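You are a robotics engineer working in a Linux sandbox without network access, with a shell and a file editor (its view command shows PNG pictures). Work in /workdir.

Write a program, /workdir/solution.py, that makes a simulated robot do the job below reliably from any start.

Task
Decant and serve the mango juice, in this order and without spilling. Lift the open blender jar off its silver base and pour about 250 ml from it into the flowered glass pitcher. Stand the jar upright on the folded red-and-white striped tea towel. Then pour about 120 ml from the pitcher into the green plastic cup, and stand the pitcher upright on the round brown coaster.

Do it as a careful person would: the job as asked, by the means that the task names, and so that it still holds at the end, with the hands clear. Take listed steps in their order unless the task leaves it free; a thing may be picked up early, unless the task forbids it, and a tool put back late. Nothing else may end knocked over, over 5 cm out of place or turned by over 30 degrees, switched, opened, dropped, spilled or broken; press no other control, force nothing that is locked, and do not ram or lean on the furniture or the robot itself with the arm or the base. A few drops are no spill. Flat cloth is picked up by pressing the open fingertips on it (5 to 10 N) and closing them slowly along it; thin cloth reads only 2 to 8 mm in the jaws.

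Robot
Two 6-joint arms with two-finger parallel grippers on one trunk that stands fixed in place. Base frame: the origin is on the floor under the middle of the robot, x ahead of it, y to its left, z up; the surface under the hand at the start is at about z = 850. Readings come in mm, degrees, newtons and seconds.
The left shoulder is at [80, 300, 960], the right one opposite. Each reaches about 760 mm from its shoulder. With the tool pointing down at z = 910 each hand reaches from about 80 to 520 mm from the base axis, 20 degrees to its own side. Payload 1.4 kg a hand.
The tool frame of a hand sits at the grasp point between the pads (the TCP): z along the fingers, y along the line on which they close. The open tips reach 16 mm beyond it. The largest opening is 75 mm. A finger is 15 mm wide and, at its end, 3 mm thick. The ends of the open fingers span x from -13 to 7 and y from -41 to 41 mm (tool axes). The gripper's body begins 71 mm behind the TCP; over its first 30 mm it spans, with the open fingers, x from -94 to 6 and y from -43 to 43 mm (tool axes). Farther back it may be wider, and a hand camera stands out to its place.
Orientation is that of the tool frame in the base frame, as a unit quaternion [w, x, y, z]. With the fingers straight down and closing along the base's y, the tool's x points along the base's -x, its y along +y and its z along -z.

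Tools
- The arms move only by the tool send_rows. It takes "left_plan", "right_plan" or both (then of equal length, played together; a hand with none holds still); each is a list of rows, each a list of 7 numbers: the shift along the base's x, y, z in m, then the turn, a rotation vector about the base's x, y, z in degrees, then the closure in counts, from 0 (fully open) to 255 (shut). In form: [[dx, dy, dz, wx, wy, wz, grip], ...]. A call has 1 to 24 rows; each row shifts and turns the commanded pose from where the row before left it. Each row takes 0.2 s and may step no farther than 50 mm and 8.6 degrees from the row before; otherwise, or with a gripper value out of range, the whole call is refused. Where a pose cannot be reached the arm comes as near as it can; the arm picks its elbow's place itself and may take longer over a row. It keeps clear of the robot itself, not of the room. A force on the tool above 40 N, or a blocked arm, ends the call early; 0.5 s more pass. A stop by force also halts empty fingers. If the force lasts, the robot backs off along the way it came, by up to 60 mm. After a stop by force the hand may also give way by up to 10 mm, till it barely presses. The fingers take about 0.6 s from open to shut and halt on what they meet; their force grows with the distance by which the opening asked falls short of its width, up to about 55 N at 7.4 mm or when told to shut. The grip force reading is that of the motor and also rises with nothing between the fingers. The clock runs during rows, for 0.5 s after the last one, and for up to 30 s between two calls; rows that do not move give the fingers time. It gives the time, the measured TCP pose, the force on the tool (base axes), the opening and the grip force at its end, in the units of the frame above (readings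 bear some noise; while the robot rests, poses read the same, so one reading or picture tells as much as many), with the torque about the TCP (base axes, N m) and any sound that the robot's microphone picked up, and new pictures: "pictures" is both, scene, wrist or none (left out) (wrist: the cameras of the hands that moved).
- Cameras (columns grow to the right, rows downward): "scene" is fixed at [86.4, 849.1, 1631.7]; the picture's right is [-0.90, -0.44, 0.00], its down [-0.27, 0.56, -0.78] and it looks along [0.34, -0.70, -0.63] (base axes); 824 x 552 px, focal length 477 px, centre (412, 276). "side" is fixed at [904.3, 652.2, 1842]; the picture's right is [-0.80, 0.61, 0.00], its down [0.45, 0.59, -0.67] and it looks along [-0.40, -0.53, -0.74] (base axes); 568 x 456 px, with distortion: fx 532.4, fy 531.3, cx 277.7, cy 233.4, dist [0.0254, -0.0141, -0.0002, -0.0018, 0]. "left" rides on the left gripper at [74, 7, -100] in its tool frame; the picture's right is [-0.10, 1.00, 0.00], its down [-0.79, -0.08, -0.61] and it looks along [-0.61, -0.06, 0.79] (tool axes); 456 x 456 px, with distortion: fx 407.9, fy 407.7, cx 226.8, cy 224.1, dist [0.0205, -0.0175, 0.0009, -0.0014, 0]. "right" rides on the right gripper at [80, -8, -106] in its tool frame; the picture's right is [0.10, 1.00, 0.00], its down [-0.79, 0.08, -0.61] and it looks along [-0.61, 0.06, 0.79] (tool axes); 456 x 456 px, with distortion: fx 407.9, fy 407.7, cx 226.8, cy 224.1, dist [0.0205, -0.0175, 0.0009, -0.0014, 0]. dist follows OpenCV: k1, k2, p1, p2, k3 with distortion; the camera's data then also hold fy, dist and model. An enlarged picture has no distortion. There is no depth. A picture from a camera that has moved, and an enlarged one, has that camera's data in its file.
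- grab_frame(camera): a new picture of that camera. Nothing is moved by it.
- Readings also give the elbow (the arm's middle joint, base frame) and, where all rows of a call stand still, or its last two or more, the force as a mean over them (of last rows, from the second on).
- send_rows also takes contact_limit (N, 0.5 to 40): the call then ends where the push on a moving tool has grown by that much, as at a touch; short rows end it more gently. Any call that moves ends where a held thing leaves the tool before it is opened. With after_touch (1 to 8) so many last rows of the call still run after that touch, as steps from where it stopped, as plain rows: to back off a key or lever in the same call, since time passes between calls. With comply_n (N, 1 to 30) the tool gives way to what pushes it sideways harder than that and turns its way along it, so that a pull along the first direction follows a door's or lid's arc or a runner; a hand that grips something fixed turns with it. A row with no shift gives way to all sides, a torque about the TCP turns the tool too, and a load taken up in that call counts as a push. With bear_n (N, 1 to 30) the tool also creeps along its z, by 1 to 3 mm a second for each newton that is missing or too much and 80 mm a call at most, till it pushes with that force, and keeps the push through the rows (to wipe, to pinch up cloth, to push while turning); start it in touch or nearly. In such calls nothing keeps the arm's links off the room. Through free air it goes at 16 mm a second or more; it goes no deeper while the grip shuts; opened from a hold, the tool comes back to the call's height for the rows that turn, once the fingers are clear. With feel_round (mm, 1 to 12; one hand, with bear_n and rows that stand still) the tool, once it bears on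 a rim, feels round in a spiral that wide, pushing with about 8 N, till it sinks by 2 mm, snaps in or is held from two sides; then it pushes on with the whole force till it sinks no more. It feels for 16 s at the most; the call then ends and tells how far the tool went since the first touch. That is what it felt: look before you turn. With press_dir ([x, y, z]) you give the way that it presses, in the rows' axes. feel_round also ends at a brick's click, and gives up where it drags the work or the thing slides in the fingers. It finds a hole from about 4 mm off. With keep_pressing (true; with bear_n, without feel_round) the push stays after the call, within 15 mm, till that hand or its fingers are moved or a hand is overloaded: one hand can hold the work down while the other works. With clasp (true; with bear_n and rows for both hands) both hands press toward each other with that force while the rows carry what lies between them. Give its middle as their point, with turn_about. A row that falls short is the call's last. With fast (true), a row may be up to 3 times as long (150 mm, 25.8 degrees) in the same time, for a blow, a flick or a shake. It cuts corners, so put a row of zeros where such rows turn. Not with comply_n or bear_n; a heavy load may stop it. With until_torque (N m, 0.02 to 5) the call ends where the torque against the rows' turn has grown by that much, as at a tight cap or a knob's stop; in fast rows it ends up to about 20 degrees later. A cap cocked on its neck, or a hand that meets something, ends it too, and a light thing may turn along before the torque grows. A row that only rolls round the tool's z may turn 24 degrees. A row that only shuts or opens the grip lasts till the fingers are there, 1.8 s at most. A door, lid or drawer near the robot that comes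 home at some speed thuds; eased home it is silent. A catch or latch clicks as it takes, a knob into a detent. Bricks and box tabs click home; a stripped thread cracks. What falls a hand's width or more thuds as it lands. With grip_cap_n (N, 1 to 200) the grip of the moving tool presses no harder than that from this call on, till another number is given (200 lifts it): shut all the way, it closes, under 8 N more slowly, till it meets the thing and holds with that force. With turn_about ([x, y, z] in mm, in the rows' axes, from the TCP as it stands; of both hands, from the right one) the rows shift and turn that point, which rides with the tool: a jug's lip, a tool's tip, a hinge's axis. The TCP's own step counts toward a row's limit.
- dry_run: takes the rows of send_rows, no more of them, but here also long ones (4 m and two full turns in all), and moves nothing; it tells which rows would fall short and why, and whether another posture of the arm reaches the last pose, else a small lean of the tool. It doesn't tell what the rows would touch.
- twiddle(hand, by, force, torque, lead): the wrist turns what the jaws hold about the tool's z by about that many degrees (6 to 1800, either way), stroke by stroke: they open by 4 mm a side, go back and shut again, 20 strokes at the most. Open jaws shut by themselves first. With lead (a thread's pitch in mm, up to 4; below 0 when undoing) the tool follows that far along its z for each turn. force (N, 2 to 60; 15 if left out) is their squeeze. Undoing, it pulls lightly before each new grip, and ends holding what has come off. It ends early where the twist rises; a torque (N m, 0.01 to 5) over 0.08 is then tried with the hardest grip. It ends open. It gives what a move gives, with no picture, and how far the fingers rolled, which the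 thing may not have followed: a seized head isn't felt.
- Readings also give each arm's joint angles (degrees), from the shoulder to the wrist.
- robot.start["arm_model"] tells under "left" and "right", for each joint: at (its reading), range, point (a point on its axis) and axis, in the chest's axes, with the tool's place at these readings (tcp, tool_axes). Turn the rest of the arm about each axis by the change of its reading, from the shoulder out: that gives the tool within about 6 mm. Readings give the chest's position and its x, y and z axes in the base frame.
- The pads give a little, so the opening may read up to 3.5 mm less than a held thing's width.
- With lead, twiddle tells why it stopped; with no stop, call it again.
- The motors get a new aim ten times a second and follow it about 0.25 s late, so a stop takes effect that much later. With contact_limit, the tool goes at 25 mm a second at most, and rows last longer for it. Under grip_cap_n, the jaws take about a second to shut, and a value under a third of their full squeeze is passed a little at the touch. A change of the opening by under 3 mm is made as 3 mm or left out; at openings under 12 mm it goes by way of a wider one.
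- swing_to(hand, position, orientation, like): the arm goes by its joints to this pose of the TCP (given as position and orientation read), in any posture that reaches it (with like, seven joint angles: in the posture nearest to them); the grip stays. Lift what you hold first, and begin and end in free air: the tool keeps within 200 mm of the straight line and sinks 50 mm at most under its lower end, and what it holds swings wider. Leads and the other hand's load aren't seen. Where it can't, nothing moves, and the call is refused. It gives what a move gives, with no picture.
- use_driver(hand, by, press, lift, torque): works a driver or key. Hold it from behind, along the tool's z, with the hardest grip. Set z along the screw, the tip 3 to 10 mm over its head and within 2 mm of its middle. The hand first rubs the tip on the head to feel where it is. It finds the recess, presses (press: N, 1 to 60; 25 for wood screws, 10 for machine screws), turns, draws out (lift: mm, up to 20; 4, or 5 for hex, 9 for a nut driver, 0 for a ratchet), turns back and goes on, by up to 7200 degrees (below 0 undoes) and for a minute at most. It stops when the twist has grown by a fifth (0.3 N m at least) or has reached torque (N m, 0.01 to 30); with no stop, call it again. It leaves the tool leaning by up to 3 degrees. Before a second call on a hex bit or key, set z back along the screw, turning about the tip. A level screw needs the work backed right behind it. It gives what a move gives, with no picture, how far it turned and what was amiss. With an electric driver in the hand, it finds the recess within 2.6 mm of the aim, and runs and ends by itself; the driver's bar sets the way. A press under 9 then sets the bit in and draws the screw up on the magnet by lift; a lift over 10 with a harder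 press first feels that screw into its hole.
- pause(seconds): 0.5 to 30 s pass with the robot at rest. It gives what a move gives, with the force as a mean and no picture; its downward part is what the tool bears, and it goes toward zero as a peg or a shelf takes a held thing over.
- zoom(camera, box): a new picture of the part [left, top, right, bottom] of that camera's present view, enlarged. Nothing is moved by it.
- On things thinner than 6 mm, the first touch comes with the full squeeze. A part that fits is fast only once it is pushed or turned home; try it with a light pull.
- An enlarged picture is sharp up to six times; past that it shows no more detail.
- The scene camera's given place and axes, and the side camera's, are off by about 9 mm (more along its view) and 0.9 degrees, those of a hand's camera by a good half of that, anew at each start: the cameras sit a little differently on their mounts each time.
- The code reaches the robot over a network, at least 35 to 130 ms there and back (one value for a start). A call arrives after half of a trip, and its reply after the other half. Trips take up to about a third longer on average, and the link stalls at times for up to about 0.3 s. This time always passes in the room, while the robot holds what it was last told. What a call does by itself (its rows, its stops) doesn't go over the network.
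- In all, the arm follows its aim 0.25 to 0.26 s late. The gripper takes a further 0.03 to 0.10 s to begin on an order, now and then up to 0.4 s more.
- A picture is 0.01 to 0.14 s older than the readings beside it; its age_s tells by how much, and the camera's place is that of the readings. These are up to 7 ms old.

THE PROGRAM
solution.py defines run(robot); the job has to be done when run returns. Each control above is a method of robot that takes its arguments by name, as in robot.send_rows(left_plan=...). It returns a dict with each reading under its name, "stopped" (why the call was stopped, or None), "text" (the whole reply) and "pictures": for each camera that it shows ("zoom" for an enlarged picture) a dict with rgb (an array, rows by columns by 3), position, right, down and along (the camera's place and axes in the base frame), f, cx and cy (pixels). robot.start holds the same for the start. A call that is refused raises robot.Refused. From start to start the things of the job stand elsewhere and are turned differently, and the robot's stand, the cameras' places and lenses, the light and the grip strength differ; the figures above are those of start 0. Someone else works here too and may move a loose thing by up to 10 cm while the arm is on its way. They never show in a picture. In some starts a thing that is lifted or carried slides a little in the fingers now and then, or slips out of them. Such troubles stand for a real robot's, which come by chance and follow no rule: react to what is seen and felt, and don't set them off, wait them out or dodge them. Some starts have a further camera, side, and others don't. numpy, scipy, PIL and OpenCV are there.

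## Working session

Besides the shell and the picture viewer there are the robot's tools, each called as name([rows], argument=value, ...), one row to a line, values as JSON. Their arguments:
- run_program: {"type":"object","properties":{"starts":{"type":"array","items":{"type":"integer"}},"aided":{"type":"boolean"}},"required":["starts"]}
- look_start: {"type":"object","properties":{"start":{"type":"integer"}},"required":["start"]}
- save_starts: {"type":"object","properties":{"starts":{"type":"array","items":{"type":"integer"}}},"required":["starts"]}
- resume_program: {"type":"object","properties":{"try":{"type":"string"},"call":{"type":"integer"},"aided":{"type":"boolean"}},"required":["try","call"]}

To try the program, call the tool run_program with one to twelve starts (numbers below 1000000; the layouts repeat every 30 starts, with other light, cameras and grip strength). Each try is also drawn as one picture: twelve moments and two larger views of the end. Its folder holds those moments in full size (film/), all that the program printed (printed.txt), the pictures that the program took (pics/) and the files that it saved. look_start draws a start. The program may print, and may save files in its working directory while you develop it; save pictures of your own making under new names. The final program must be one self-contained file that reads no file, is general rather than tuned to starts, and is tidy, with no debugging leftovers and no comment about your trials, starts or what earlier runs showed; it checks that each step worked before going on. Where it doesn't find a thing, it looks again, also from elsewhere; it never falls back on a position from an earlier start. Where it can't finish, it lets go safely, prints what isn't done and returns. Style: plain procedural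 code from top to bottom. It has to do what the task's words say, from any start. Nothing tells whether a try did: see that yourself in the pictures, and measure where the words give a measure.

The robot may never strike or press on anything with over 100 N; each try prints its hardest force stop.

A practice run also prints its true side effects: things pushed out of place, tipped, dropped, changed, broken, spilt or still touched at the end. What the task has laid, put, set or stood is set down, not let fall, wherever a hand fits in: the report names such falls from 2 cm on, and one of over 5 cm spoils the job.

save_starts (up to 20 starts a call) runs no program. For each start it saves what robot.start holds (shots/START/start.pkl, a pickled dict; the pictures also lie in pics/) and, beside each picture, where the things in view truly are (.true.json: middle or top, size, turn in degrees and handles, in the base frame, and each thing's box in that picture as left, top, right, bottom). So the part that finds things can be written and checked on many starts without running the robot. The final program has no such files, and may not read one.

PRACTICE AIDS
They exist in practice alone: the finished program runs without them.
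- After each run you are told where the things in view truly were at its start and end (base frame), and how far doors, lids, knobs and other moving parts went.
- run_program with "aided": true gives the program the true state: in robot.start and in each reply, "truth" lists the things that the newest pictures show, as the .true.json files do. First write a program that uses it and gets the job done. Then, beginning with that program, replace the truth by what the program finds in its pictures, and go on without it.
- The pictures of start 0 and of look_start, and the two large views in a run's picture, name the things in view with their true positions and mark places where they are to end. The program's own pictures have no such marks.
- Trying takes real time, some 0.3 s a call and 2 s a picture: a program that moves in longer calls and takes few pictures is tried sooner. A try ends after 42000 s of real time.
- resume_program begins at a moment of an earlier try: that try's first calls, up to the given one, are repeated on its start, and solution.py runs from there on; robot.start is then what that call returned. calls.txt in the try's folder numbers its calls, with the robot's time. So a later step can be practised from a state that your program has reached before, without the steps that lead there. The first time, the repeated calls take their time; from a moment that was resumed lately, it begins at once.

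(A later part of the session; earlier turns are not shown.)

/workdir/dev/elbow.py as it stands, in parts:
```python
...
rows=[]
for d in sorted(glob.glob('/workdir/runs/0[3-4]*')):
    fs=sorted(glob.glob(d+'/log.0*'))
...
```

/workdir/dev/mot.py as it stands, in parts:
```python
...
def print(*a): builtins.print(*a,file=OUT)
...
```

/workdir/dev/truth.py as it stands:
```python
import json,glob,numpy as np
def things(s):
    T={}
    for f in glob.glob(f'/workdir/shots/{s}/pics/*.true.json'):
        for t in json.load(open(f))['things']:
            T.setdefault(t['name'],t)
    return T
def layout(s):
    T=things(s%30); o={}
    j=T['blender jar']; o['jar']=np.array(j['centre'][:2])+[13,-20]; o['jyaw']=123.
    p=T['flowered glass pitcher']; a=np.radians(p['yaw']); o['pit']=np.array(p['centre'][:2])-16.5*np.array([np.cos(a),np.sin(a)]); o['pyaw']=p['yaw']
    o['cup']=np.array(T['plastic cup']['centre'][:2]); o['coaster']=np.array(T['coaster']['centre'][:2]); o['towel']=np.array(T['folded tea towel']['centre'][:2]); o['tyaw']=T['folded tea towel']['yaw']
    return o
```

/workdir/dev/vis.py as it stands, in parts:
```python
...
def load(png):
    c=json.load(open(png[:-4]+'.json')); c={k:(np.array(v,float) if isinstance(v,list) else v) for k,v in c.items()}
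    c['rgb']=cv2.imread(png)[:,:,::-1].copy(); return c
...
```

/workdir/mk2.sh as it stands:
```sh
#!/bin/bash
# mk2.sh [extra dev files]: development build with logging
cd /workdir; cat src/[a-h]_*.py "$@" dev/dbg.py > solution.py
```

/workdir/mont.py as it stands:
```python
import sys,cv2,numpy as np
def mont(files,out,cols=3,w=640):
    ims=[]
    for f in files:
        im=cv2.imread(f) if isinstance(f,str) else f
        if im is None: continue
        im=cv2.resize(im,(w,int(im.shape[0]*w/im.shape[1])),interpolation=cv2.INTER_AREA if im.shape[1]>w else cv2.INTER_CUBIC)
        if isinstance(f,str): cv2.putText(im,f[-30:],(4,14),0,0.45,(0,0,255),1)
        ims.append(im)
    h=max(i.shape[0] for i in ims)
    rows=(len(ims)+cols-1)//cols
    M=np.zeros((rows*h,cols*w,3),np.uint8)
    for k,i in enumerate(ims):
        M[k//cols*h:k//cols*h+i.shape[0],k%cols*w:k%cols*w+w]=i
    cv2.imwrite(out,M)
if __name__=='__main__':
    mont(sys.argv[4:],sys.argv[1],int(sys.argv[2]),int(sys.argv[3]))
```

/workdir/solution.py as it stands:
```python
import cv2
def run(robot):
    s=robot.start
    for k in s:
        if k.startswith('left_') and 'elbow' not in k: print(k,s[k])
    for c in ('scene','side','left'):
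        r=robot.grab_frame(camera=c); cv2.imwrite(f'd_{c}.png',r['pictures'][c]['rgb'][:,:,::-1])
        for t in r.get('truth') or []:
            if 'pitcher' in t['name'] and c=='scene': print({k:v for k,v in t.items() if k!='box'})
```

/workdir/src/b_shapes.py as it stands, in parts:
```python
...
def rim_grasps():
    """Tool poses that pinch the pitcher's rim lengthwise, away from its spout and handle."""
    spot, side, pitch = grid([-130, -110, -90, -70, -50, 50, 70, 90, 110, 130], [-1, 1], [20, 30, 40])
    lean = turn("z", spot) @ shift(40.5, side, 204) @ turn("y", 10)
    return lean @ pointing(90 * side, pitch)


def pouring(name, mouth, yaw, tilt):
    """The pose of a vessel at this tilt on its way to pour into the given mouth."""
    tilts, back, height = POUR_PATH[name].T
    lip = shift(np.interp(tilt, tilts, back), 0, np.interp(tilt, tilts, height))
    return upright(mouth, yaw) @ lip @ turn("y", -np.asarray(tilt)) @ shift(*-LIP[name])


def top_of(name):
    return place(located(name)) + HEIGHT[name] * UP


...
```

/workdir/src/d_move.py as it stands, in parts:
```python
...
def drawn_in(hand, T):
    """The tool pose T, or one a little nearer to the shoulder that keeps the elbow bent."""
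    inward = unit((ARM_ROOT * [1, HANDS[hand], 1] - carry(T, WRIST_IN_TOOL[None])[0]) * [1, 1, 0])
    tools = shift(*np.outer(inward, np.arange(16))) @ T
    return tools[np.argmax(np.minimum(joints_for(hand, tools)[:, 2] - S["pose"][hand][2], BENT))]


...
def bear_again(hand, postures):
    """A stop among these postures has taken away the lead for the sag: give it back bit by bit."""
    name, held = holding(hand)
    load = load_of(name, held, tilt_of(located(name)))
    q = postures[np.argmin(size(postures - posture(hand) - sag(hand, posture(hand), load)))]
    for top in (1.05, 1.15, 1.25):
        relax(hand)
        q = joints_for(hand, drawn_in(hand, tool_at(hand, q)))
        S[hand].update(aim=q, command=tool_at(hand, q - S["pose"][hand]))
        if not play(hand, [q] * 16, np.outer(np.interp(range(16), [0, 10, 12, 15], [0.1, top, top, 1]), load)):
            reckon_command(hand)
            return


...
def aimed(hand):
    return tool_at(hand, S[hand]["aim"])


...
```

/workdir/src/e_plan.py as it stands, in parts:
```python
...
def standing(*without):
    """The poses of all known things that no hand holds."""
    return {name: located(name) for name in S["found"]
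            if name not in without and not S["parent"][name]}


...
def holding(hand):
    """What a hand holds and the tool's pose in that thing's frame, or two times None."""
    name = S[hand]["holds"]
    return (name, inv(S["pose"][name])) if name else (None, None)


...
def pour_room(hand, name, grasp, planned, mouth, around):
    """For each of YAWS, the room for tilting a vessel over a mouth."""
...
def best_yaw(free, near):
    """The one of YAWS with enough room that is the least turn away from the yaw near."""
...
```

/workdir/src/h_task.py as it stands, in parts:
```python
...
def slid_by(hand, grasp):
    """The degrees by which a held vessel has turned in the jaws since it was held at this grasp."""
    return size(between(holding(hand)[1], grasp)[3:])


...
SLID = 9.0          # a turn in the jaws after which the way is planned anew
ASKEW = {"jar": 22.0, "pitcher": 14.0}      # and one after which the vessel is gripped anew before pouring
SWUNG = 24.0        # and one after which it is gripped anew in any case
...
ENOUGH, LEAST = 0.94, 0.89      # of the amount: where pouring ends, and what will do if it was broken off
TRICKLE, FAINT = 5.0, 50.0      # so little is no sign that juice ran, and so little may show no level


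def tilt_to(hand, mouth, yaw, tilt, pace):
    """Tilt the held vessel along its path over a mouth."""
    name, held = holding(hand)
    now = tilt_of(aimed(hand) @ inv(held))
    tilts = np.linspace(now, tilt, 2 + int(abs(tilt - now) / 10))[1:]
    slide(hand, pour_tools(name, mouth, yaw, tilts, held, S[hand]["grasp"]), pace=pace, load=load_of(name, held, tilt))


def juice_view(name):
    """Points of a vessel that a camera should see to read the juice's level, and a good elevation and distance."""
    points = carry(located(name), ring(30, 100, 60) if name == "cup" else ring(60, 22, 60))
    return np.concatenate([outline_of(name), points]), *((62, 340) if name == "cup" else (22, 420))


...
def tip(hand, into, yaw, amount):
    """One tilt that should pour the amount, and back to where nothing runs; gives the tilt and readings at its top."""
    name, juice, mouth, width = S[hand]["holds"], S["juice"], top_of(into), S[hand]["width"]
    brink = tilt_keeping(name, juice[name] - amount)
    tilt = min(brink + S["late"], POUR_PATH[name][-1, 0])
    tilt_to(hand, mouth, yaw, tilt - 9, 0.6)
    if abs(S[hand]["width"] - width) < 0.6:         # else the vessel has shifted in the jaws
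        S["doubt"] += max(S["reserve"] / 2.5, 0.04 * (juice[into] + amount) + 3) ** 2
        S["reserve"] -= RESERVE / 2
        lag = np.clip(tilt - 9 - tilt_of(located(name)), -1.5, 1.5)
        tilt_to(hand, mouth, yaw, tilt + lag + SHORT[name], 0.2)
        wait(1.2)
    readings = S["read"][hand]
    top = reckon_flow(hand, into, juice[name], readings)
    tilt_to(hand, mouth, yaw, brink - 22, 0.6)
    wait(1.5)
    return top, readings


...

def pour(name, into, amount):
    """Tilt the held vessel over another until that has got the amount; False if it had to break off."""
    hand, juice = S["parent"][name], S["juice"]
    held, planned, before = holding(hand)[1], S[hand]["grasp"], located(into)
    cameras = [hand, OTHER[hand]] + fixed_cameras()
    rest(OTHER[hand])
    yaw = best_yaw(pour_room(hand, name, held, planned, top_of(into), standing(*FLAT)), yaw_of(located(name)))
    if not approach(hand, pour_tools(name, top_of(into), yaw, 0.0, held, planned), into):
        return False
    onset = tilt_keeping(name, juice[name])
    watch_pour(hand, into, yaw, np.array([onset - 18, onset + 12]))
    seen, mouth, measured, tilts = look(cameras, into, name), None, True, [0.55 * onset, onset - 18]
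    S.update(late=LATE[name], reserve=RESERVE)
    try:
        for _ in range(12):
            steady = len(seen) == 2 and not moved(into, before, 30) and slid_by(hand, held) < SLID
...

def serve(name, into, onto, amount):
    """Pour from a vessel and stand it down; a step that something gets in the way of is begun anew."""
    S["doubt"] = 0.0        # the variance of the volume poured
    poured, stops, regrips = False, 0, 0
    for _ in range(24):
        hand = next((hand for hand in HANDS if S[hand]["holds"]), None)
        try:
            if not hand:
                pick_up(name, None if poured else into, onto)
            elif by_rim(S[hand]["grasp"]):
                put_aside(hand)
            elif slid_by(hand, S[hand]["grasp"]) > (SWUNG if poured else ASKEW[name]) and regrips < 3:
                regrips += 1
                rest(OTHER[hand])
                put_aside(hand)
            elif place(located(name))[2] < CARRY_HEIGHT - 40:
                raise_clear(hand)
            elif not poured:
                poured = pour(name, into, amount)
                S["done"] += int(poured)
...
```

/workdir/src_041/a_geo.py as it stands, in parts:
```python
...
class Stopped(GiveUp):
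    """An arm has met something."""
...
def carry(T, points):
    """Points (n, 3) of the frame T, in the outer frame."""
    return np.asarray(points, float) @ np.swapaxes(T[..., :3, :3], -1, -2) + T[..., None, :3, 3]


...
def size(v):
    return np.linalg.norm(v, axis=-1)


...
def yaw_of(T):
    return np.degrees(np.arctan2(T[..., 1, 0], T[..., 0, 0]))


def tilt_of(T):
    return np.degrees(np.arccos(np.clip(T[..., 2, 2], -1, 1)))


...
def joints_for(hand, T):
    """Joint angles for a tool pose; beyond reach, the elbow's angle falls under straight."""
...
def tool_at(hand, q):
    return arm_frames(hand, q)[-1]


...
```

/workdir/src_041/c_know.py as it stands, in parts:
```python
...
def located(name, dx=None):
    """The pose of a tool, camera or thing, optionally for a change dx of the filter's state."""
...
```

```bash
cd /workdir && export OMP_NUM_THREADS=1; python - <<'PY'
def sub(p,old,new):
    s=open(p).read(); assert s.count(old)==1,(p,old,s.count(old)); open(p,'w').write(s.replace(old,new))
sub('src/d_move.py','''        q = joints_for(hand, drawn_in(hand, tool_at(hand, q)))
        S[hand].update(aim=q, command=tool_at(hand, q - S["pose"][hand]))
''','''        S[hand].update(aim=q, command=tool_at(hand, q - S["pose"][hand]))
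        q = joints_for(hand, drawn_in(hand, aimed(hand)))
''')
sub('src/h_task.py','''TRICKLE, FAINT = 5.0, 50.0      # so little is no sign that juice ran, and so little may show no level
''','''TRICKLE, FAINT = 5.0, 50.0      # so little is no sign that juice ran, and so little may show no level
ASIDE = 16.0        # how far the lip may be from where it should be over the mouth
''')
sub('src/h_task.py','''def juice_view(name):''','''def lip_astray(hand, mouth, yaw):
    """Whether the lip of the tilted vessel is beside its place over the mouth."""
    name = S[hand]["holds"]
    lips = carry(np.stack([located(name), pouring(name, mouth, yaw, tilt_of(located(name)))]), LIP[name][None])
    return size((lips[0, 0] - lips[1, 0])[:2]) > ASIDE


def juice_view(name):''')
sub('src/h_task.py','''    tilt_to(hand, mouth, yaw, tilt - 9, 0.6)
    if abs(''','''    tilt_to(hand, mouth, yaw, tilt - 9, 0.6)
    if lip_astray(hand, mouth, yaw):
        raise Stopped(f"the {name} does not come over the {into}")
    if abs(''')
sub('src/h_task.py','''def pour(name, into, amount):''','''def room_to_pour(hand, into):
    name, held = holding(hand)
    return pour_room(hand, name, held, S[hand]["grasp"], top_of(into), standing(*FLAT))


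def pour(name, into, amount):''')
sub('src/h_task.py','''    yaw = best_yaw(pour_room(hand, name, held, planned, top_of(into), standing(*FLAT)), yaw_of(located(name)))
''','''    yaw = best_yaw(room_to_pour(hand, into), yaw_of(located(name)))
''')
sub('src/h_task.py','''def serve(name, into, onto, amount):''','''def badly_held(hand, into):
    """Whether the vessel has slid too far in the jaws for pouring into another, or else for being carried."""
    slid = slid_by(hand, S[hand]["grasp"])
    if not into:
        return slid > SWUNG
    return slid > ASKEW[S[hand]["holds"]] or (slid > SLID and room_to_pour(hand, into).max() < 4)


def serve(name, into, onto, amount):''')
sub('src/h_task.py','''            elif slid_by(hand, S[hand]["grasp"]) > (SWUNG if poured else ASKEW[name]) and regrips < 3:''','''            elif regrips < 3 and badly_held(hand, None if poured else into):''')
PY
cat > dev/lipoff.py <<'PY'
# how far the believed lip was from its place at tilt-9 in logged runs
import sys,glob,pickle
for f in sorted(glob.glob('/workdir/src/[a-h]_*.py')): exec(compile(open(f).read(),f,'exec'))
for d in sorted(glob.glob('/workdir/runs/0[3-5]*')):
    fs=sorted(glob.glob(d+'/log.0*'))
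    if not fs: continue
    L=pickle.loads(b''.join(open(f,'rb').read() for f in fs))['log']; out=[]; prev=None
    for e in L:
        if e['m']=='send_rows' and 'tip' in e['stack'] and not (prev and 'tip' in prev['stack']):
            h='left' if 'left_plan' in e['kw'] else 'right'; a=e['arms'][h]; n=a['holds']; q=np.delete(e['reply'][h+'_joint angles'],2)+e['off'][h]
            A=tool_at(h,q)@e['held'][h]; B=tool_at(h,a['aim'])@e['held'][h]; o=(carry(A,LIP[n][None])-carry(B,LIP[n][None]))[0]
            out.append(f"{n[0]}{size(o[:2]):.0f}/{o[2]:.0f}")
        prev=e
    print(d[-12:],*out)
PY
python dev/lipoff.py
```

```text
/038_start47 j4/-1 j2/-1 j2/1 p1/2
/038_start49 j2/-2 j2/-2 p1/4 p1/6 p2/6
/038_start51 j4/-2 j5/-2 j4/-2 p1/7 p3/5 p4/7
/038_start54 j3/-1 j5/-3 p1/-1 p1/-2 p0/-0 p2/2
/039_start39 j2/-3 j3/-3 p2/1 p1/4 p2/1
/039_start42 j1/2 j1/2 p2/2 p2/3 p1/2 p1/4
/039_start49 j3/-5 j3/-4 j2/-3 p1/3 p2/3 p2/4 p1/2
/039_start55 j4/-2 j1/1 p2/5 p2/4 p2/5 p2/3 p1/3 p1/4 p3/7
/039_start56 j3/-0 j3/-2 j4/-1 j3/0 p3/-5 p2/-2 p5/-7 p4/-5
/039_start58 j3/1 j2/0 p1/0 p1/2 p1/1 p1/3 p1/2
/043_start79 j2/1 j2/-3 p2/-3 p1/0 p2/1 p1/-0 p2/1 p2/3
048_start103 j8/-31 j8/-30
048_start108 j3/-1 j2/-0 p2/0 p1/2 p1/3
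```

```bash
cd /workdir && export OMP_NUM_THREADS=1; awk 'length>120' src/*.py; EL=1 timeout 570 python dev/fake.py $(seq 0 29) > /tmp/f.txt 2>&1; grep -c "^The cup" /tmp/f.txt; grep -v "^The " /tmp/f.txt | sort -n | cut -c1-230
```

```text
30
0  {'J:grip_and_lift': 39, 'J:move_to_look': 38, 'J:stand': 39}  shift 1 [346 t344] cpu 10 real 15 pics 205 
1  {'P:move_to_look': 38, 'P:stand': 38}  shift 1 [352 t357] cpu 10 real 14 pics 204 
2  {'J:grip_and_lift': 39}  shift 0 [298 t302] cpu 8 real 15 pics 180 
3  {}  shift 0 [294 t309] cpu 9 real 18 pics 174 
4  {}  shift 0 [307 t315] cpu 8 real 13 pics 183 
5  {'J:grip_and_lift': 39}  shift 0 [302 t312] cpu 8 real 17 pics 179 
6  {}  shift 1 [347 t345] cpu 9 real 11 pics 205 
7  {'J:move_to_look': 38, 'J:other': 39, 'S:reach_grasp': 38, 'J:grip_and_lift': 39}  shift 1 [347 t340] cpu 10 real 11 pics 205 
8  {'J:move_to_look': 35, 'J:other': 38, 'J:grip_and_lift': 38, 'J:stand': 36}  shift 1 [345 t332] cpu 10 real 10 pics 204 
9  {}  shift 1 [348 t352] cpu 9 real 12 pics 203 
10  {'J:move_to_look': 38, 'J:reach_grasp': 39, 'J:grip_and_lift': 39}  shift 0 [302 t312] cpu 8 real 14 pics 180 
11  {'J:move_to_look': 33, 'J:other': 35, 'S:reach_grasp': 38, 'J:reach_grasp': 35, 'J:grip_and_lift': 39, 'P:move_to_look': 33, 'P:stand': 34}  shift 1 [349 t359] cpu 10 real 18 pics 205 
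12  {'J:grip_and_lift': 39}  shift 0 [301 t308] cpu 8 real 18 pics 180 
13  {'J:move_to_look': 38, 'J:reach_grasp': 40, 'J:grip_and_lift': 38, 'J:stand': 39}  shift 1 [340 t344] cpu 11 real 21 pics 198 
14  {}  shift 1 [348 t360] cpu 11 real 18 pics 204 
15  {'J:grip_and_lift': 38}  shift 0 [303 t308] cpu 8 real 10 pics 180 
16  {}  shift 1 [353 t341] cpu 10 real 15 pics 208 
17  {'J:grip_and_lift': 39}  shift 1 [347 t361] cpu 10 real 14 pics 201 
18  {'J:reach_grasp': 40, 'J:grip_and_lift': 38, 'P:move_to_look': 36, 'P:reach_grasp': 38}  shift 1 [358 t366] cpu 11 real 20 pics 208 
19  {}  shift 1 [348 t337] cpu 11 real 19 pics 204 
20  {'J:move_to_look': 38, 'J:other': 39}  shift 1 [352 t337] cpu 9 real 14 pics 207 
21  {'J:grip_and_lift': 39}  shift 0 [298 t310] cpu 8 real 10 pics 177 
22  {'J:move_to_look': 40}  shift 0 [301 t312] cpu 8 real 9 pics 180 
23  {'J:grip_and_lift': 38}  shift 1 [336 t337] cpu 11 real 14 pics 196 
24  {'J:move_to_look': 39, 'J:grip_and_lift': 39}  shift 0 [304 t316] cpu 8 real 10 pics 179 
25  {}  shift 0 [304 t308] cpu 8 real 11 pics 183 
26  {'S:reach_grasp': 37, 'J:grip_and_lift': 39, 'J:move_to_look': 36, 'J:stand': 37}  shift 1 [348 t347] cpu 9 real 12 pics 204 
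27  {}  shift 0 [303 t305] cpu 7 real 9 pics 183 
28  {'J:grip_and_lift': 39}  shift 1 [354 t353] cpu 9 real 10 pics 206 
29  {}  shift 1 [351 t345] cpu 9 real 10 pics 208 
```

```bash
cd /workdir && cp -r src src_042 && ./mk2.sh
```

```text
(no output)
```

run_program(starts=[103,108,101], aided=true)

```text
start 103: the program ran to its end; ended at 756 s after 571 calls; force stops 0; side effects: none; picture: runs/051_start103/film.png
truly, at the start (base frame, mm): blender jar middle [777.0, 120.0, 1116.0], turned 123.0 degrees; flowered glass pitcher middle [619.0, -86.0, 958.0], turned 2.0 degrees; folded tea towel middle [462.0, 382.0, 858.0], turned -109.0 degrees; plastic cup middle [394.0, -128.0, 900.0], turned -125.0 degrees; coaster middle [381.0, 76.0, 853.0], turned 83.0 degrees; drinking glass middle [625.0, -350.0, 912.0], turned -70.0 degrees; drinking glass middle [635.0, -230.0, 912.0], turned -90.0 degrees; drinking glass middle [640.0, -470.0, 912.0], turned -50.0 degrees; mango middle [718.0, 348.0, 883.0], turned -28.0 degrees; blender speed dial middle [695.0, 100.0, 936.0], turned to 0.0 degrees (shut 0.0, open 120.0); top counter drawer middle [563.0, 590.0, 735.0], slid to 0.0 (shut 0.0, open 475.0); spoon middle [390.0, 700.0, 859.0], turned -90.0 degrees; mango middle [750.0, 427.0, 884.0], turned -20.0 degrees; drinking glass middle [650.0, -600.0, 912.0], turned -30.0 degrees; green tray middle [781.0, 414.0, 864.0], turned -115.0 degrees; right counter cupboard door middle [364.0, -443.0, 485.0], turned to 0.0 degrees (shut 0.0, open 108.0)
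truly, at the end (base frame, mm): blender jar middle [459.0, 405.0, 983.0], turned 105.0 degrees; flowered glass pitcher middle [392.0, 85.0, 964.0], turned 44.0 degrees; folded tea towel middle [465.0, 382.0, 858.0], turned -108.0 degrees; plastic cup middle [394.0, -128.0, 900.0], turned -125.0 degrees; coaster middle [381.0, 76.0, 853.0], turned 83.0 degrees; blender rotor middle [465.0, 381.0, 907.0], turned to -1.3 degrees (shut 0.0, open 360.0)
truly, parts that move: blender speed dial turns from 0 (shut) to 120 (open) degrees: 0 at the start, 0 to 0 on the way, 0 at the end; top counter drawer slides from 0 (shut) to 475 (open) mm: 0 at the start, 0 to 0 on the way, 0 at the end; right counter cupboard door turns from 0 (shut) to 108 (open) degrees: 0 at the start, 0 to 0 on the way, 0 at the end; pulse button slides from 0 (shut) to 3 (open) mm: -0 at the start, -0 to -0 on the way, -0 at the end; drive coupling turns from 0 (shut) to 360 (open) degrees: -0 at the start, -0 to -0 on the way, -0 at the end; safety pin slides from 0 (shut) to 5 (open) mm: -0 at the start, -0 to -0 on the way, -0 at the end; blender rotor turns from 0 (shut) to 360 (open) degrees: -1.3 at the start, -1.3 to -1.3 on the way, -1.3 at the end
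The pitcher got about 245 ml, and the jar stands on the towel.
The cup got about 117 ml, and the pitcher stands on the coaster.

start 108: the program ran to its end; ended at 563 s after 404 calls; force stops 0; side effects: none; picture: runs/051_start108/film.png
truly, at the start (base frame, mm): blender jar middle [777.0, 120.0, 1116.0], turned 123.0 degrees; flowered glass pitcher middle [589.0, 16.0, 958.0], turned -95.0 degrees; folded tea towel middle [479.0, 293.0, 858.0], turned -158.0 degrees; plastic cup middle [436.0, -104.0, 900.0], turned 144.0 degrees; coaster middle [394.0, 33.0, 853.0], turned -14.0 degrees; drinking glass middle [625.0, -350.0, 912.0], turned -70.0 degrees; drinking glass middle [635.0, -230.0, 912.0], turned -90.0 degrees; drinking glass middle [640.0, -470.0, 912.0], turned -50.0 degrees; spoon middle [390.0, 700.0, 859.0], turned -90.0 degrees; drinking glass middle [650.0, -600.0, 912.0], turned -30.0 degrees; top counter drawer middle [563.0, 590.0, 735.0], slid to 0.0 (shut 0.0, open 475.0); mango middle [718.0, 348.0, 883.0], turned -28.0 degrees; blender speed dial middle [695.0, 100.0, 936.0], turned to 0.0 degrees (shut 0.0, open 120.0)
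truly, at the end (base frame, mm): blender jar middle [493.0, 311.0, 983.0], turned 59.0 degrees; flowered glass pitcher middle [393.0, 24.0, 964.0], turned -113.0 degrees; folded tea towel middle [479.0, 292.0, 858.0], turned -158.0 degrees; plastic cup middle [436.0, -104.0, 900.0], turned 144.0 degrees; coaster middle [394.0, 33.0, 853.0], turned -14.0 degrees; blender rotor middle [480.0, 291.0, 907.0], turned to -1.3 degrees (shut 0.0, open 360.0); spoon middle [390.0, 700.0, 859.0], turned -90.0 degrees
truly, parts that move: top counter drawer slides from 0 (shut) to 475 (open) mm: 0 at the start, 0 to 0 on the way, 0 at the end; blender speed dial turns from 0 (shut) to 120 (open) degrees: 0 at the start, 0 to 0 on the way, 0 at the end; blender rotor turns from 0 (shut) to 360 (open) degrees: -1.3 at the start, -1.3 to -1.3 on the way, -1.3 at the end; pulse button slides from 0 (shut) to 3 (open) mm: -0 at the start, -0 to -0 on the way, -0 at the end; drive coupling turns from 0 (shut) to 360 (open) degrees: 0 at the start, 0 to 0 on the way, 0 at the end; safety pin slides from 0 (shut) to 5 (open) mm: -0 at the start, -0 to -0 on the way, -0 at the end
The pitcher got about 256 ml, and the jar stands on the towel.
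The cup got about 116 ml, and the pitcher stands on the coaster.

start 101: the program ran to its end; ended at 565 s after 415 calls; force stops 0; side effects: none; picture: runs/051_start101/film.png
truly, at the start (base frame, mm): blender jar middle [777.0, 170.0, 1116.0], turned 123.0 degrees; flowered glass pitcher middle [632.0, -28.0, 958.0], turned 178.0 degrees; folded tea towel middle [412.0, 244.0, 858.0], turned -10.0 degrees; plastic cup middle [495.0, -172.0, 900.0], turned 148.0 degrees; coaster middle [422.0, 57.0, 853.0], turned 2.0 degrees; drinking glass middle [625.0, -300.0, 912.0], turned -70.0 degrees; drinking glass middle [635.0, -180.0, 912.0], turned -90.0 degrees; drinking glass middle [640.0, -420.0, 912.0], turned -50.0 degrees; blender speed dial middle [695.0, 150.0, 936.0], turned to 0.0 degrees (shut 0.0, open 120.0); mango middle [718.0, 398.0, 883.0], turned -28.0 degrees; drinking glass middle [650.0, -550.0, 912.0], turned -30.0 degrees; mango middle [750.0, 477.0, 884.0], turned -20.0 degrees; green tray middle [781.0, 464.0, 864.0], turned -115.0 degrees; blender base middle [790.0, 150.0, 931.0], turned -90.0 degrees; spoon middle [390.0, 750.0, 859.0], turned -90.0 degrees
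truly, at the end (base frame, mm): blender jar middle [417.0, 267.0, 983.0], turned 82.0 degrees; flowered glass pitcher middle [424.0, 47.0, 964.0], turned -97.0 degrees; folded tea towel middle [413.0, 243.0, 858.0], turned -11.0 degrees; plastic cup middle [495.0, -172.0, 900.0], turned 148.0 degrees; coaster middle [422.0, 57.0, 853.0], turned 1.0 degrees; blender rotor middle [414.0, 243.0, 907.0], turned to -1.3 degrees (shut 0.0, open 360.0)
truly, parts that move: blender speed dial turns from 0 (shut) to 120 (open) degrees: 0 at the start, 0 to 0 on the way, 0 at the end; pulse button slides from 0 (shut) to 3 (open) mm: -0 at the start, -0 to -0 on the way, -0 at the end; safety pin slides from 0 (shut) to 5 (open) mm: -0 at the start, -0 to -0 on the way, -0 at the end; drive coupling turns from 0 (shut) to 360 (open) degrees: -0 at the start, -0 to -0 on the way, -0 at the end; blender rotor turns from 0 (shut) to 360 (open) degrees: -1.3 at the start, -1.3 to -1.3 on the way, -1.3 at the end; top counter drawer slides from 0 (shut) to 475 (open) mm: 0 at the start, 0 to 0 on the way, 0 at the end
The pitcher got about 256 ml, and the jar stands on the towel.
The cup got about 113 ml, and the pitcher stands on the coaster.
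```

```bash
cd /workdir; export OMP_NUM_THREADS=1; for r in runs/051_start103 runs/051_start108 runs/051_start101; do echo "=== $r"; grep -E "SHIFT|GRASP|> |<|BIG|UNSEEN|GRIP|POURED" $r/out.txt | grep -v -E "approach|check_hold|find_in_jaws|> tip|watch_pour|> inspect|let_go" | sed -E 's/ +/ /g' | cut -c1-150; done
```

```text
=== runs/051_start103
[6 t9] > survey
[46 t83] > pick_up jar pitcher towel
[54 t83] GRASP jar left 1.9 [105. -8. 109.] [0.0, -1.0, 0.07] ignoring
[54 t83] GRASP pitcher left -49.5 [ 93. -18. 126.] [0.0, -1.0, 0.0] 
[54 t83] SHIFT right grasp [-13. -38. 204.] from [600. -89. 850.] 1 to [600. -89. 850.] 61
[54 t83] > shift_pitcher right
[54 t83] > reach_grasp right pitcher
[87 t134] > grip_and_lift right pitcher 14
[97 t144] see pitcher held ri29 sc17 si6 d20/7.4 BIG tilt 5.1 w8.2 slid [-1, -8, 0] ERR lip [-2, -3, -1] tilt -0.9
[112 t172] GRASP pitcher left 10.3 [ 92. -18. 121.] [-0.0, -1.0, -0.09] 
[112 t172] GRASP jar left 1.7 [105. -8. 109.] [0.01, -0.99, 0.14] 
[117 t182] > reach_grasp left jar
[147 t211] > grip_and_lift left jar 22.0
[157 t222] see jar held le33 sc30 si5 d16/4.2 BIG tilt 3.5 w12.4 slid [0, 5, 0] ERR lip [-5, 2, 1] tilt +0.4
[157 t222] > pour jar pitcher 250.0
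[158 t226] GRIP left 11.5 59.0
[167 t235] see jar held le-16 ri-22 sc-5 si-3 d18/10.6 BIG tilt 11.1 w11.5 slid [10, 2, -2] ERR lip [-6, -2, 0] tilt +0.2
[171 t235] < pour False
[171 t235] > pour jar pitcher 250.0
[183 t256] see jar held le-17 ri-9 sc-28 si-2 d18/5.8 BIG tilt 40.4 w11.5 slid [4, 0, 0] ERR lip [-5, -1, 1] tilt -0.4
[200 t276] POURED pitcher model 136 -> 170 sd 7 left 127
[212 t292] POURED pitcher model 244 -> 245 sd 7 left 53
[218 t301] > stand jar towel
[256 t359] > pick_up pitcher cup coaster
[262 t359] GRASP pitcher left 8.5 [ 92. -18. 121.] [-0.0, -1.0, -0.09] 
[262 t359] GRASP pitcher left 8.5 [ 92. -18. 121.] [-0.0, -1.0, -0.09] 
[266 t366] > reach_grasp left pitcher
[287 t387] > grip_and_lift left pitcher 22.0
[294 t398] GRIP left 14.1 59.4
[297 t398] see pitcher held le-29 sc-2 si-12 d28/31.1 BIG tilt 18.0 w14.1 slid [17, -1, -26] ERR lip [-9, 5, 2] tilt -0.0
[297 t398] > put_aside left
[310 t429] > pick_up pitcher cup coaster
[316 t429] GRASP pitcher left 8.4 [ 92. -18. 121.] [-0.0, -1.0, -0.09] 
[316 t429] GRASP pitcher left 8.4 [ 92. -18. 121.] [-0.0, -1.0, -0.09] 
[320 t437] > reach_grasp left pitcher
[341 t458] > grip_and_lift left pitcher 22.0
[351 t470] see pitcher held le10 sc8 si8 d17/4.0 BIG tilt 5.0 w15.8 slid [5, -4, 0] ERR lip [-7, 7, 3] tilt -0.0
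[351 t470] > raise_clear left
[355 t475] > pour pitcher cup 120.0
[367 t496] GRIP left 15.1 59.3
[390 t517] POURED cup model 48 -> 48 UNSHOWN sd 32 left 197
[402 t532] POURED cup model 66 -> 66 UNSHOWN sd 36 left 179
[404 t541] GRIP left 14.1 58.6
[408 t541] see pitcher held le12 sc19 si13 ri4 d21/6.0 BIG tilt 7.7 w14.1 slid [8, 0, -1] ERR lip [-5, 2, 1] tilt +0.8
[408 t541] > seek_level pitcher cup
[412 t546] POURED cup model 66 -> 66 UNSHOWN sd 45 left 179
[416 t549] POURED cup model 66 -> 62 sd 10 left 183
[416 t549] < pour False
[416 t549] > pour pitcher cup 120.0
[425 t569] GRIP left 13.2 59.1
[438 t586] GRIP left 10.9 59.2
[446 t588] POURED cup model 116 -> 116 UNSHOWN sd 101 left 129
[452 t598] > seek_level pitcher cup
[456 t602] POURED cup model 116 -> 116 UNSHOWN sd 105 left 129
[460 t606] POURED cup model 116 -> 65 sd 12 left 180
[460 t606] < pour False
[460 t606] > pour pitcher cup 120.0
[494 t647] POURED cup model 65 -> 65 UNSHOWN sd 34 left 180
[506 t662] POURED cup model 82 -> 81 sd 6 left 164
[518 t677] POURED cup model 110 -> 105 sd 5 left 140
[530 t692] POURED cup model 117 -> 117 sd 5 left 128
[536 t702] > stand pitcher coaster
[559 t731] > find_again coaster
[559 t731] < find_again False
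[559 t731] see coaster le0 ri-6 sc-7 si-5 UNSEEN d0/0.0 
[569 t746] > find_again coaster
[569 t746] < find_again False
[569 t746] see coaster le0 ri-8 sc-3 si-6 UNSEEN d0/0.0 
=== runs/051_start108
[6 t9] > survey
[49 t97] > pick_up jar pitcher towel
[57 t97] GRASP jar left 0.8 [105. -8. 109.] [0.01, -0.99, 0.14] ignoring
[57 t97] GRASP pitcher right 2.3 [ 93. 18. 126.] [0.0, 1.0, 0.0] 
[57 t97] SHIFT left grasp [ 15. -38. 204.] from [596. 30. 850.] -95 to [596. 0. 850.] -50
[57 t97] > shift_pitcher left
[57 t97] > reach_grasp left pitcher
[89 t148] > grip_and_lift left pitcher 14
[92 t153] GRIP left 7.2 50.1
[99 t159] see pitcher held le33 sc17 si5 d17/5.4 BIG tilt 3.2 w7.2 slid [0, -4, 3] ERR lip [6, -2, 1] tilt +0.1
[114 t183] GRASP pitcher right 8.5 [ 92. 18. 117.] [-0.01, 0.98, -0.17] 
[114 t183] GRASP jar left 1.2 [105. -8. 109.] [0.01, -0.99, 0.14] 
[118 t189] > reach_grasp left jar
[145 t218] > grip_and_lift left jar 22.0
[155 t228] > pour jar pitcher 250.0
[188 t271] POURED pitcher model 153 -> 153 sd 8 left 182
[200 t286] POURED pitcher model 236 -> 233 sd 7 left 102
[212 t302] POURED pitcher model 252 -> 256 sd 7 left 79
[218 t311] > stand jar towel
[253 t366] > pick_up pitcher cup coaster
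[259 t366] GRASP pitcher right 8.5 [ 92. 18. 117.] [-0.01, 0.98, -0.17] 
[259 t366] GRASP pitcher right 8.5 [ 92. 18. 117.] [-0.01, 0.98, -0.17] 
[263 t373] > reach_grasp right pitcher
[285 t395] > grip_and_lift right pitcher 22.0
[295 t406] > raise_clear right
[299 t411] > pour pitcher cup 120.0
[311 t432] GRIP right 14.7 49.9
[316 t433] see pitcher held ri-2 le8 sc-2 si-5 d15/5.5 BIG tilt 43.6 w14.7 slid [6, 3, -1] ERR lip [4, 0, -1] tilt +0.6
[333 t454] POURED cup model 29 -> 50 sd 9 left 206
[345 t470] POURED cup model 109 -> 100 sd 4 left 156
[357 t486] POURED cup model 111 -> 116 sd 4 left 140
[363 t495] see pitcher held ri13 sc17 si11 le6 d15/4.8 BIG tilt 6.9 w14.7 slid [8, 0, 1] ERR lip [6, 0, 1] tilt -0.3
[363 t495] > stand pitcher coaster
[389 t527] > find_again coaster
[389 t527] < find_again False
[389 t527] see coaster ri0 le-9 sc-6 si-7 UNSEEN d0/0.0 
[393 t536] GRIP right 13.8 50.4
[401 t549] > find_again coaster
[401 t549] < find_again False
[401 t549] see coaster ri0 le-8 sc-2 si-6 UNSEEN d0/0.0 
=== runs/051_start101
[6 t9] > survey
[46 t87] > pick_up jar pitcher towel
[54 t87] GRASP jar left 6.8 [105. -8. 109.] [0.0, -1.0, 0.07] ignoring
[54 t87] GRASP pitcher right 0.1 [ 92. -18. 121.] [-0.0, -1.0, -0.09] 
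[54 t87] SHIFT right grasp [ 13. 38. 204.] from [644. -31. 850.] 177 to [644. -1. 850.] -123
[54 t87] > shift_pitcher right
[54 t87] > reach_grasp right pitcher
[91 t140] > grip_and_lift right pitcher 14
[93 t142] see pitcher held ri-1 UNSEEN d0/0.0 tilt 0.1 w10.6 slid [0, -1, 0] ERR lip [-5, -7, -1] tilt -0.9
[94 t146] GRIP right 9.9 60.0
[95 t147] GRIP right 9.3 59.7
[101 t152] see pitcher held ri20 sc7 si2 d20/6.7 BIG tilt 5.0 w9.3 slid [-1, -7, 2] ERR lip [-5, -3, 0] tilt -0.1
[116 t177] GRASP pitcher right 8.2 [ 93. 18. 126.] [0.0, 1.0, 0.0] 
[116 t177] GRASP jar left 8.2 [105. -8. 109.] [0.0, -1.0, 0.07] 
[121 t188] > reach_grasp left jar
[141 t208] > grip_and_lift left jar 22.0
[151 t220] > pour jar pitcher 250.0
[183 t261] POURED pitcher model 154 -> 148 sd 9 left 175
[195 t276] POURED pitcher model 234 -> 229 sd 8 left 94
[207 t291] POURED pitcher model 245 -> 256 sd 8 left 67
[213 t301] > stand jar towel
[247 t353] > pick_up pitcher cup coaster
[253 t353] GRASP pitcher right 6.8 [ 92. 18. 121.] [-0.0, 1.0, -0.09] 
[253 t353] GRASP pitcher right 6.8 [ 92. 18. 121.] [-0.0, 1.0, -0.09] 
[257 t359] > reach_grasp right pitcher
[288 t392] > grip_and_lift right pitcher 22.0
[298 t402] see pitcher held ri18 sc19 si11 d16/4.4 BIG tilt 2.5 w15.0 slid [3, -1, 0] ERR lip [-4, -6, 2] tilt -0.5
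[298 t402] > raise_clear right
[302 t407] > pour pitcher cup 120.0
[314 t430] GRIP right 14.1 59.7
[320 t433] see pitcher held ri10 le19 sc6 si5 d12/4.9 BIG tilt 42.9 w14.1 slid [4, 3, 1] ERR lip [-6, -5, 0] tilt +0.1
[337 t453] POURED cup model 22 -> 38 sd 6 left 218
[349 t467] POURED cup model 103 -> 90 sd 4 left 166
[361 t482] POURED cup model 96 -> 106 sd 3 left 149
[373 t496] POURED cup model 106 -> 113 sd 3 left 143
[379 t505] see pitcher held ri14 sc22 si11 le9 d12/4.9 BIG tilt 4.6 w14.1 slid [5, -1, 1] ERR lip [-4, -5, 1] tilt +0.7
[379 t505] > stand pitcher coaster
[402 t534] > find_again coaster
[402 t534] < find_again False
[402 t534] see coaster ri0 le-9 sc-8 si-5 UNSEEN d0/0.0 
[412 t549] > find_again pitcher
[412 t549] > find_again coaster
[412 t549] < find_again False
[412 t549] see coaster ri0 le-8 sc-7 si-2 UNSEEN d0/0.0 
```

```bash
cd /workdir && export OMP_NUM_THREADS=1; sed -i "s#runs/0\[3-4\]\*#runs/051*#" dev/elbow.py && python dev/elbow.py | head -12; python - <<'PY'
import pickle
R=pickle.load(open('/tmp/elbow.pkl','rb'))
for r in R:
    if r[6]>16: print(r[0],r[1],'el %.0f F %.0f load %.1f stop %s err %.0f z %.0f'%r[2:])
PY
```

```text
051_start101 {'S:reach_grasp': 34}
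051_start103 {}
051_start108 {'look': 35}
34 38 free 14 F90 12 max 15 stops 0 err50 3 95 8 max 9
34 38 load 1 F90 21 max 21 stops 0 err50 11 95 11 max 11
38 45 free 12 F90 10 max 15 stops 0 err50 2 95 6 max 8
38 45 load 16 F90 14 max 15 stops 0 err50 3 95 10 max 13
45 60 free 82 F90 10 max 15 stops 0 err50 3 95 7 max 12
45 60 load 23 F90 15 max 25 stops 0 err50 7 95 10 max 15
60 200 free 227 F90 7 max 9 stops 0 err50 2 95 6 max 10
60 200 load 214 F90 14 max 21 stops 0 err50 3 95 8 max 11
```

```bash
cd /workdir && export OMP_NUM_THREADS=1; cat dev/cupcheck.py | head -40; python mont.py v/ends.jpg 4 480 runs/051_start*/film/11_* runs/046_start80/film/11_* runs/046_start81/film/11_* runs/046_start82/film/11_* runs/046_start109/film/11_*; python dev/cupcheck.py runs/051_start103:394:-128 runs/051_start108:436:-104 runs/051_start101:495:-172 runs/046_start80:370:145 runs/046_start81:416:-194 runs/046_start82:441:-371 runs/046_start109:429:16
```

```text
# cupcheck.py RUN:x:y ... : the cup's level from the gap between its far rim and the juice's far edge (fixed cameras, last pictures)
import sys,json,cv2,numpy as np
sys.path.insert(0,'/workdir/dev'); from last import groups,mont
ims=[]
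for arg in sys.argv[1:]:
  run,cx,cy=arg.split(':'); cx,cy=float(cx),float(cy); res=[]
  for f in groups(run)[-1][1][-2:]:
    c=json.load(open(f[:-4]+'.json')); P=np.array(c['position']); R=np.array([c['right'],c['down'],c['along']])
    if P[2]<1500: continue
    raw=cv2.imread(f); im=cv2.GaussianBlur(raw.astype(np.float32),(0,0),1.2); px=im.reshape(-1,3); px=px[px.min(1)>.75*px.max(1)]
    b,g,r=cv2.split(im/np.median(px,0).astype(np.float32))
    green=cv2.morphologyEx(((g>1.2*r)&(g>1.15*b)).astype(np.uint8),cv2.MORPH_OPEN,np.ones((3,3)))
    n,lab,st,cen=cv2.connectedComponentsWithStats(green)
    if n<2: continue
    hull=np.zeros_like(green); cv2.fillConvexPoly(hull,cv2.convexHull(cv2.findNonZero((lab==1+np.argmax(st[1:,4])).astype(np.uint8))),1)
    pr=lambda p:(lambda l:l[:2]/l[2]*c['f']+[c['cx'],c['cy']])(R@(np.array(p)-P))
    u=np.array([cx,cy])-P[:2]; u/=np.linalg.norm(u); at=lambda rr,z:pr([cx+u[0]*rr,cy+u[1]*rr,850+z])
    d=at(35,50)-at(35,100); d/=np.linalg.norm(d)
    yy,xx=np.nonzero(hull); top=(xx*d[0]+yy*d[1]).min()
    j=cv2.morphologyEx(((r>g)&(g>1.6*b)&(hull>0)).astype(np.uint8),cv2.MORPH_OPEN,cv2.getStructuringElement(cv2.MORPH_ELLIPSE,(int(hull.sum()**.5/8)|1,int(hull.sum()**.5/16)|1)))
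    n,lab,st,cen=cv2.connectedComponentsWithStats(j)
    if n<2 or st[1:,4].max()<200: continue
    j=(lab==1+np.argmax(st[1:,4])).astype(np.uint8); yy,xx=np.nonzero(j); gap=np.percentile(xx*d[0]+yy*d[1],0.3)-top
    zs=np.arange(10,100,.1); ri=26+9*(zs-3)/97; z=zs[np.argmin([abs((at(a,z)-at(36.5,100))@d-gap) for a,z in zip(ri,zs)])]
    rt=26+9*(z-3)/97; res.append(f"{z:.1f} mm = {np.pi*(z-3)*(26**2+26*rt+rt**2)/3000:.0f} ml")
    for m,col in((hull,(255,0,0)),(j,(255,255,255))): cv2.drawContours(raw,cv2.findContours(m,0,1)[0],-1,col,1)
    x,y,w,h=cv2.boundingRect(hull); o=raw[max(y-20,0):y+h+20,max(x-40,0):x+w+40]; o=cv2.resize(o,(300,int(300*o.shape[0]/o.shape[1])))[:420].copy(); cv2.putText(o,run[-2:]+' '+res[-1],(3,16),0,0.55,(0,0,255),2); ims.append(o)
  print(run,res)
mont(ims,'v/m.jpg',5,300)
runs/051_start103 []
runs/051_start108 ['49.9 mm = 117 ml']
runs/051_start101 ['50.6 mm = 119 ml', '49.2 mm = 115 ml']
runs/046_start80 ['51.9 mm = 123 ml', '51.9 mm = 123 ml']
runs/046_start81 ['51.1 mm = 121 ml', '50.4 mm = 119 ml']
runs/046_start82 ['52.2 mm = 124 ml', '54.7 mm = 131 ml']
runs/046_start109 []
```

View /workdir/v/ends.jpg

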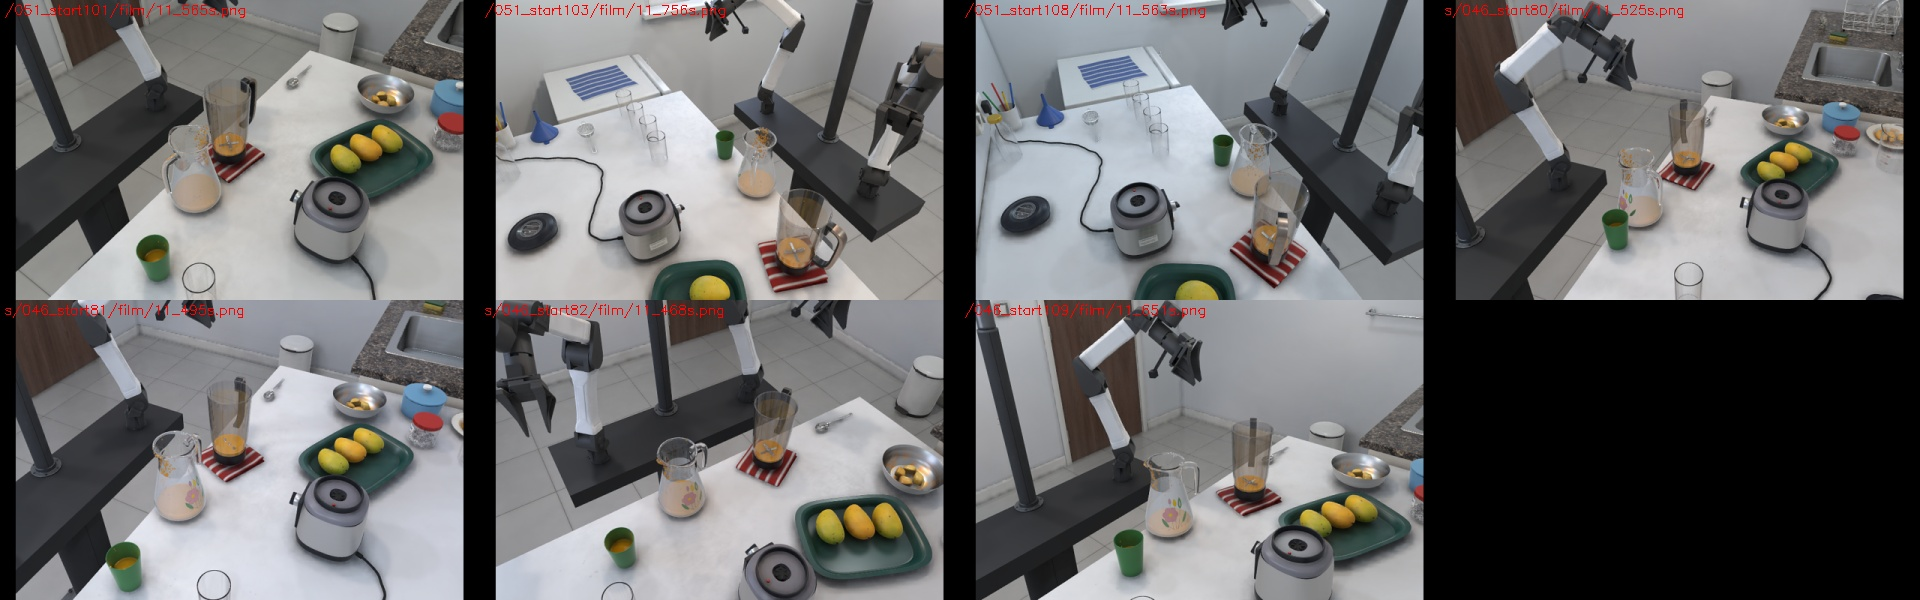

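```bash
cd /workdir && export OMP_NUM_THREADS=1; sed -i 's/shift(40.5, side, 204)/shift(40.3, 4 * side, 204)/' src/b_shapes.py && EL=1 timeout 300 python dev/fake.py 7 11 13 18 2>&1 | cut -c1-200 | grep -v "^The " ; rm -rf src_042; cp -r src src_042 && ./mkfinal.sh && cp solution.py final_042.py && python -m py_compile solution.py && awk 'length>120' solution.py
```

```text
11    tight right -0.0 25.0 {'cup': 96, 'jar': 160, 'pitcher': 0, 'blender': 176, 'glass 0': 75, 'glass 1': 159, 'glass 2': 272, 'glass 3': 365} arm 422 [-0.  4. 12. 22. 26. 25. 25. 26. 27. 28. 29. 30
7  {'J:move_to_look': 38, 'J:other': 39, 'S:shift_pitcher': 39, 'S:let_go': 39, 'J:grip_and_lift': 39}  shift 1 [342 t336] cpu 11 real 12 pics 203 
13  {'S:shift_pitcher': 40, 'S:let_go': 40, 'J:move_to_look': 38, 'J:reach_grasp': 40, 'J:grip_and_lift': 38, 'J:stand': 39}  shift 1 [340 t344] cpu 11 real 11 pics 198 
18  {'J:reach_grasp': 40, 'J:grip_and_lift': 38, 'P:move_to_look': 36, 'P:reach_grasp': 38}  shift 1 [358 t366] cpu 11 real 12 pics 208 
```

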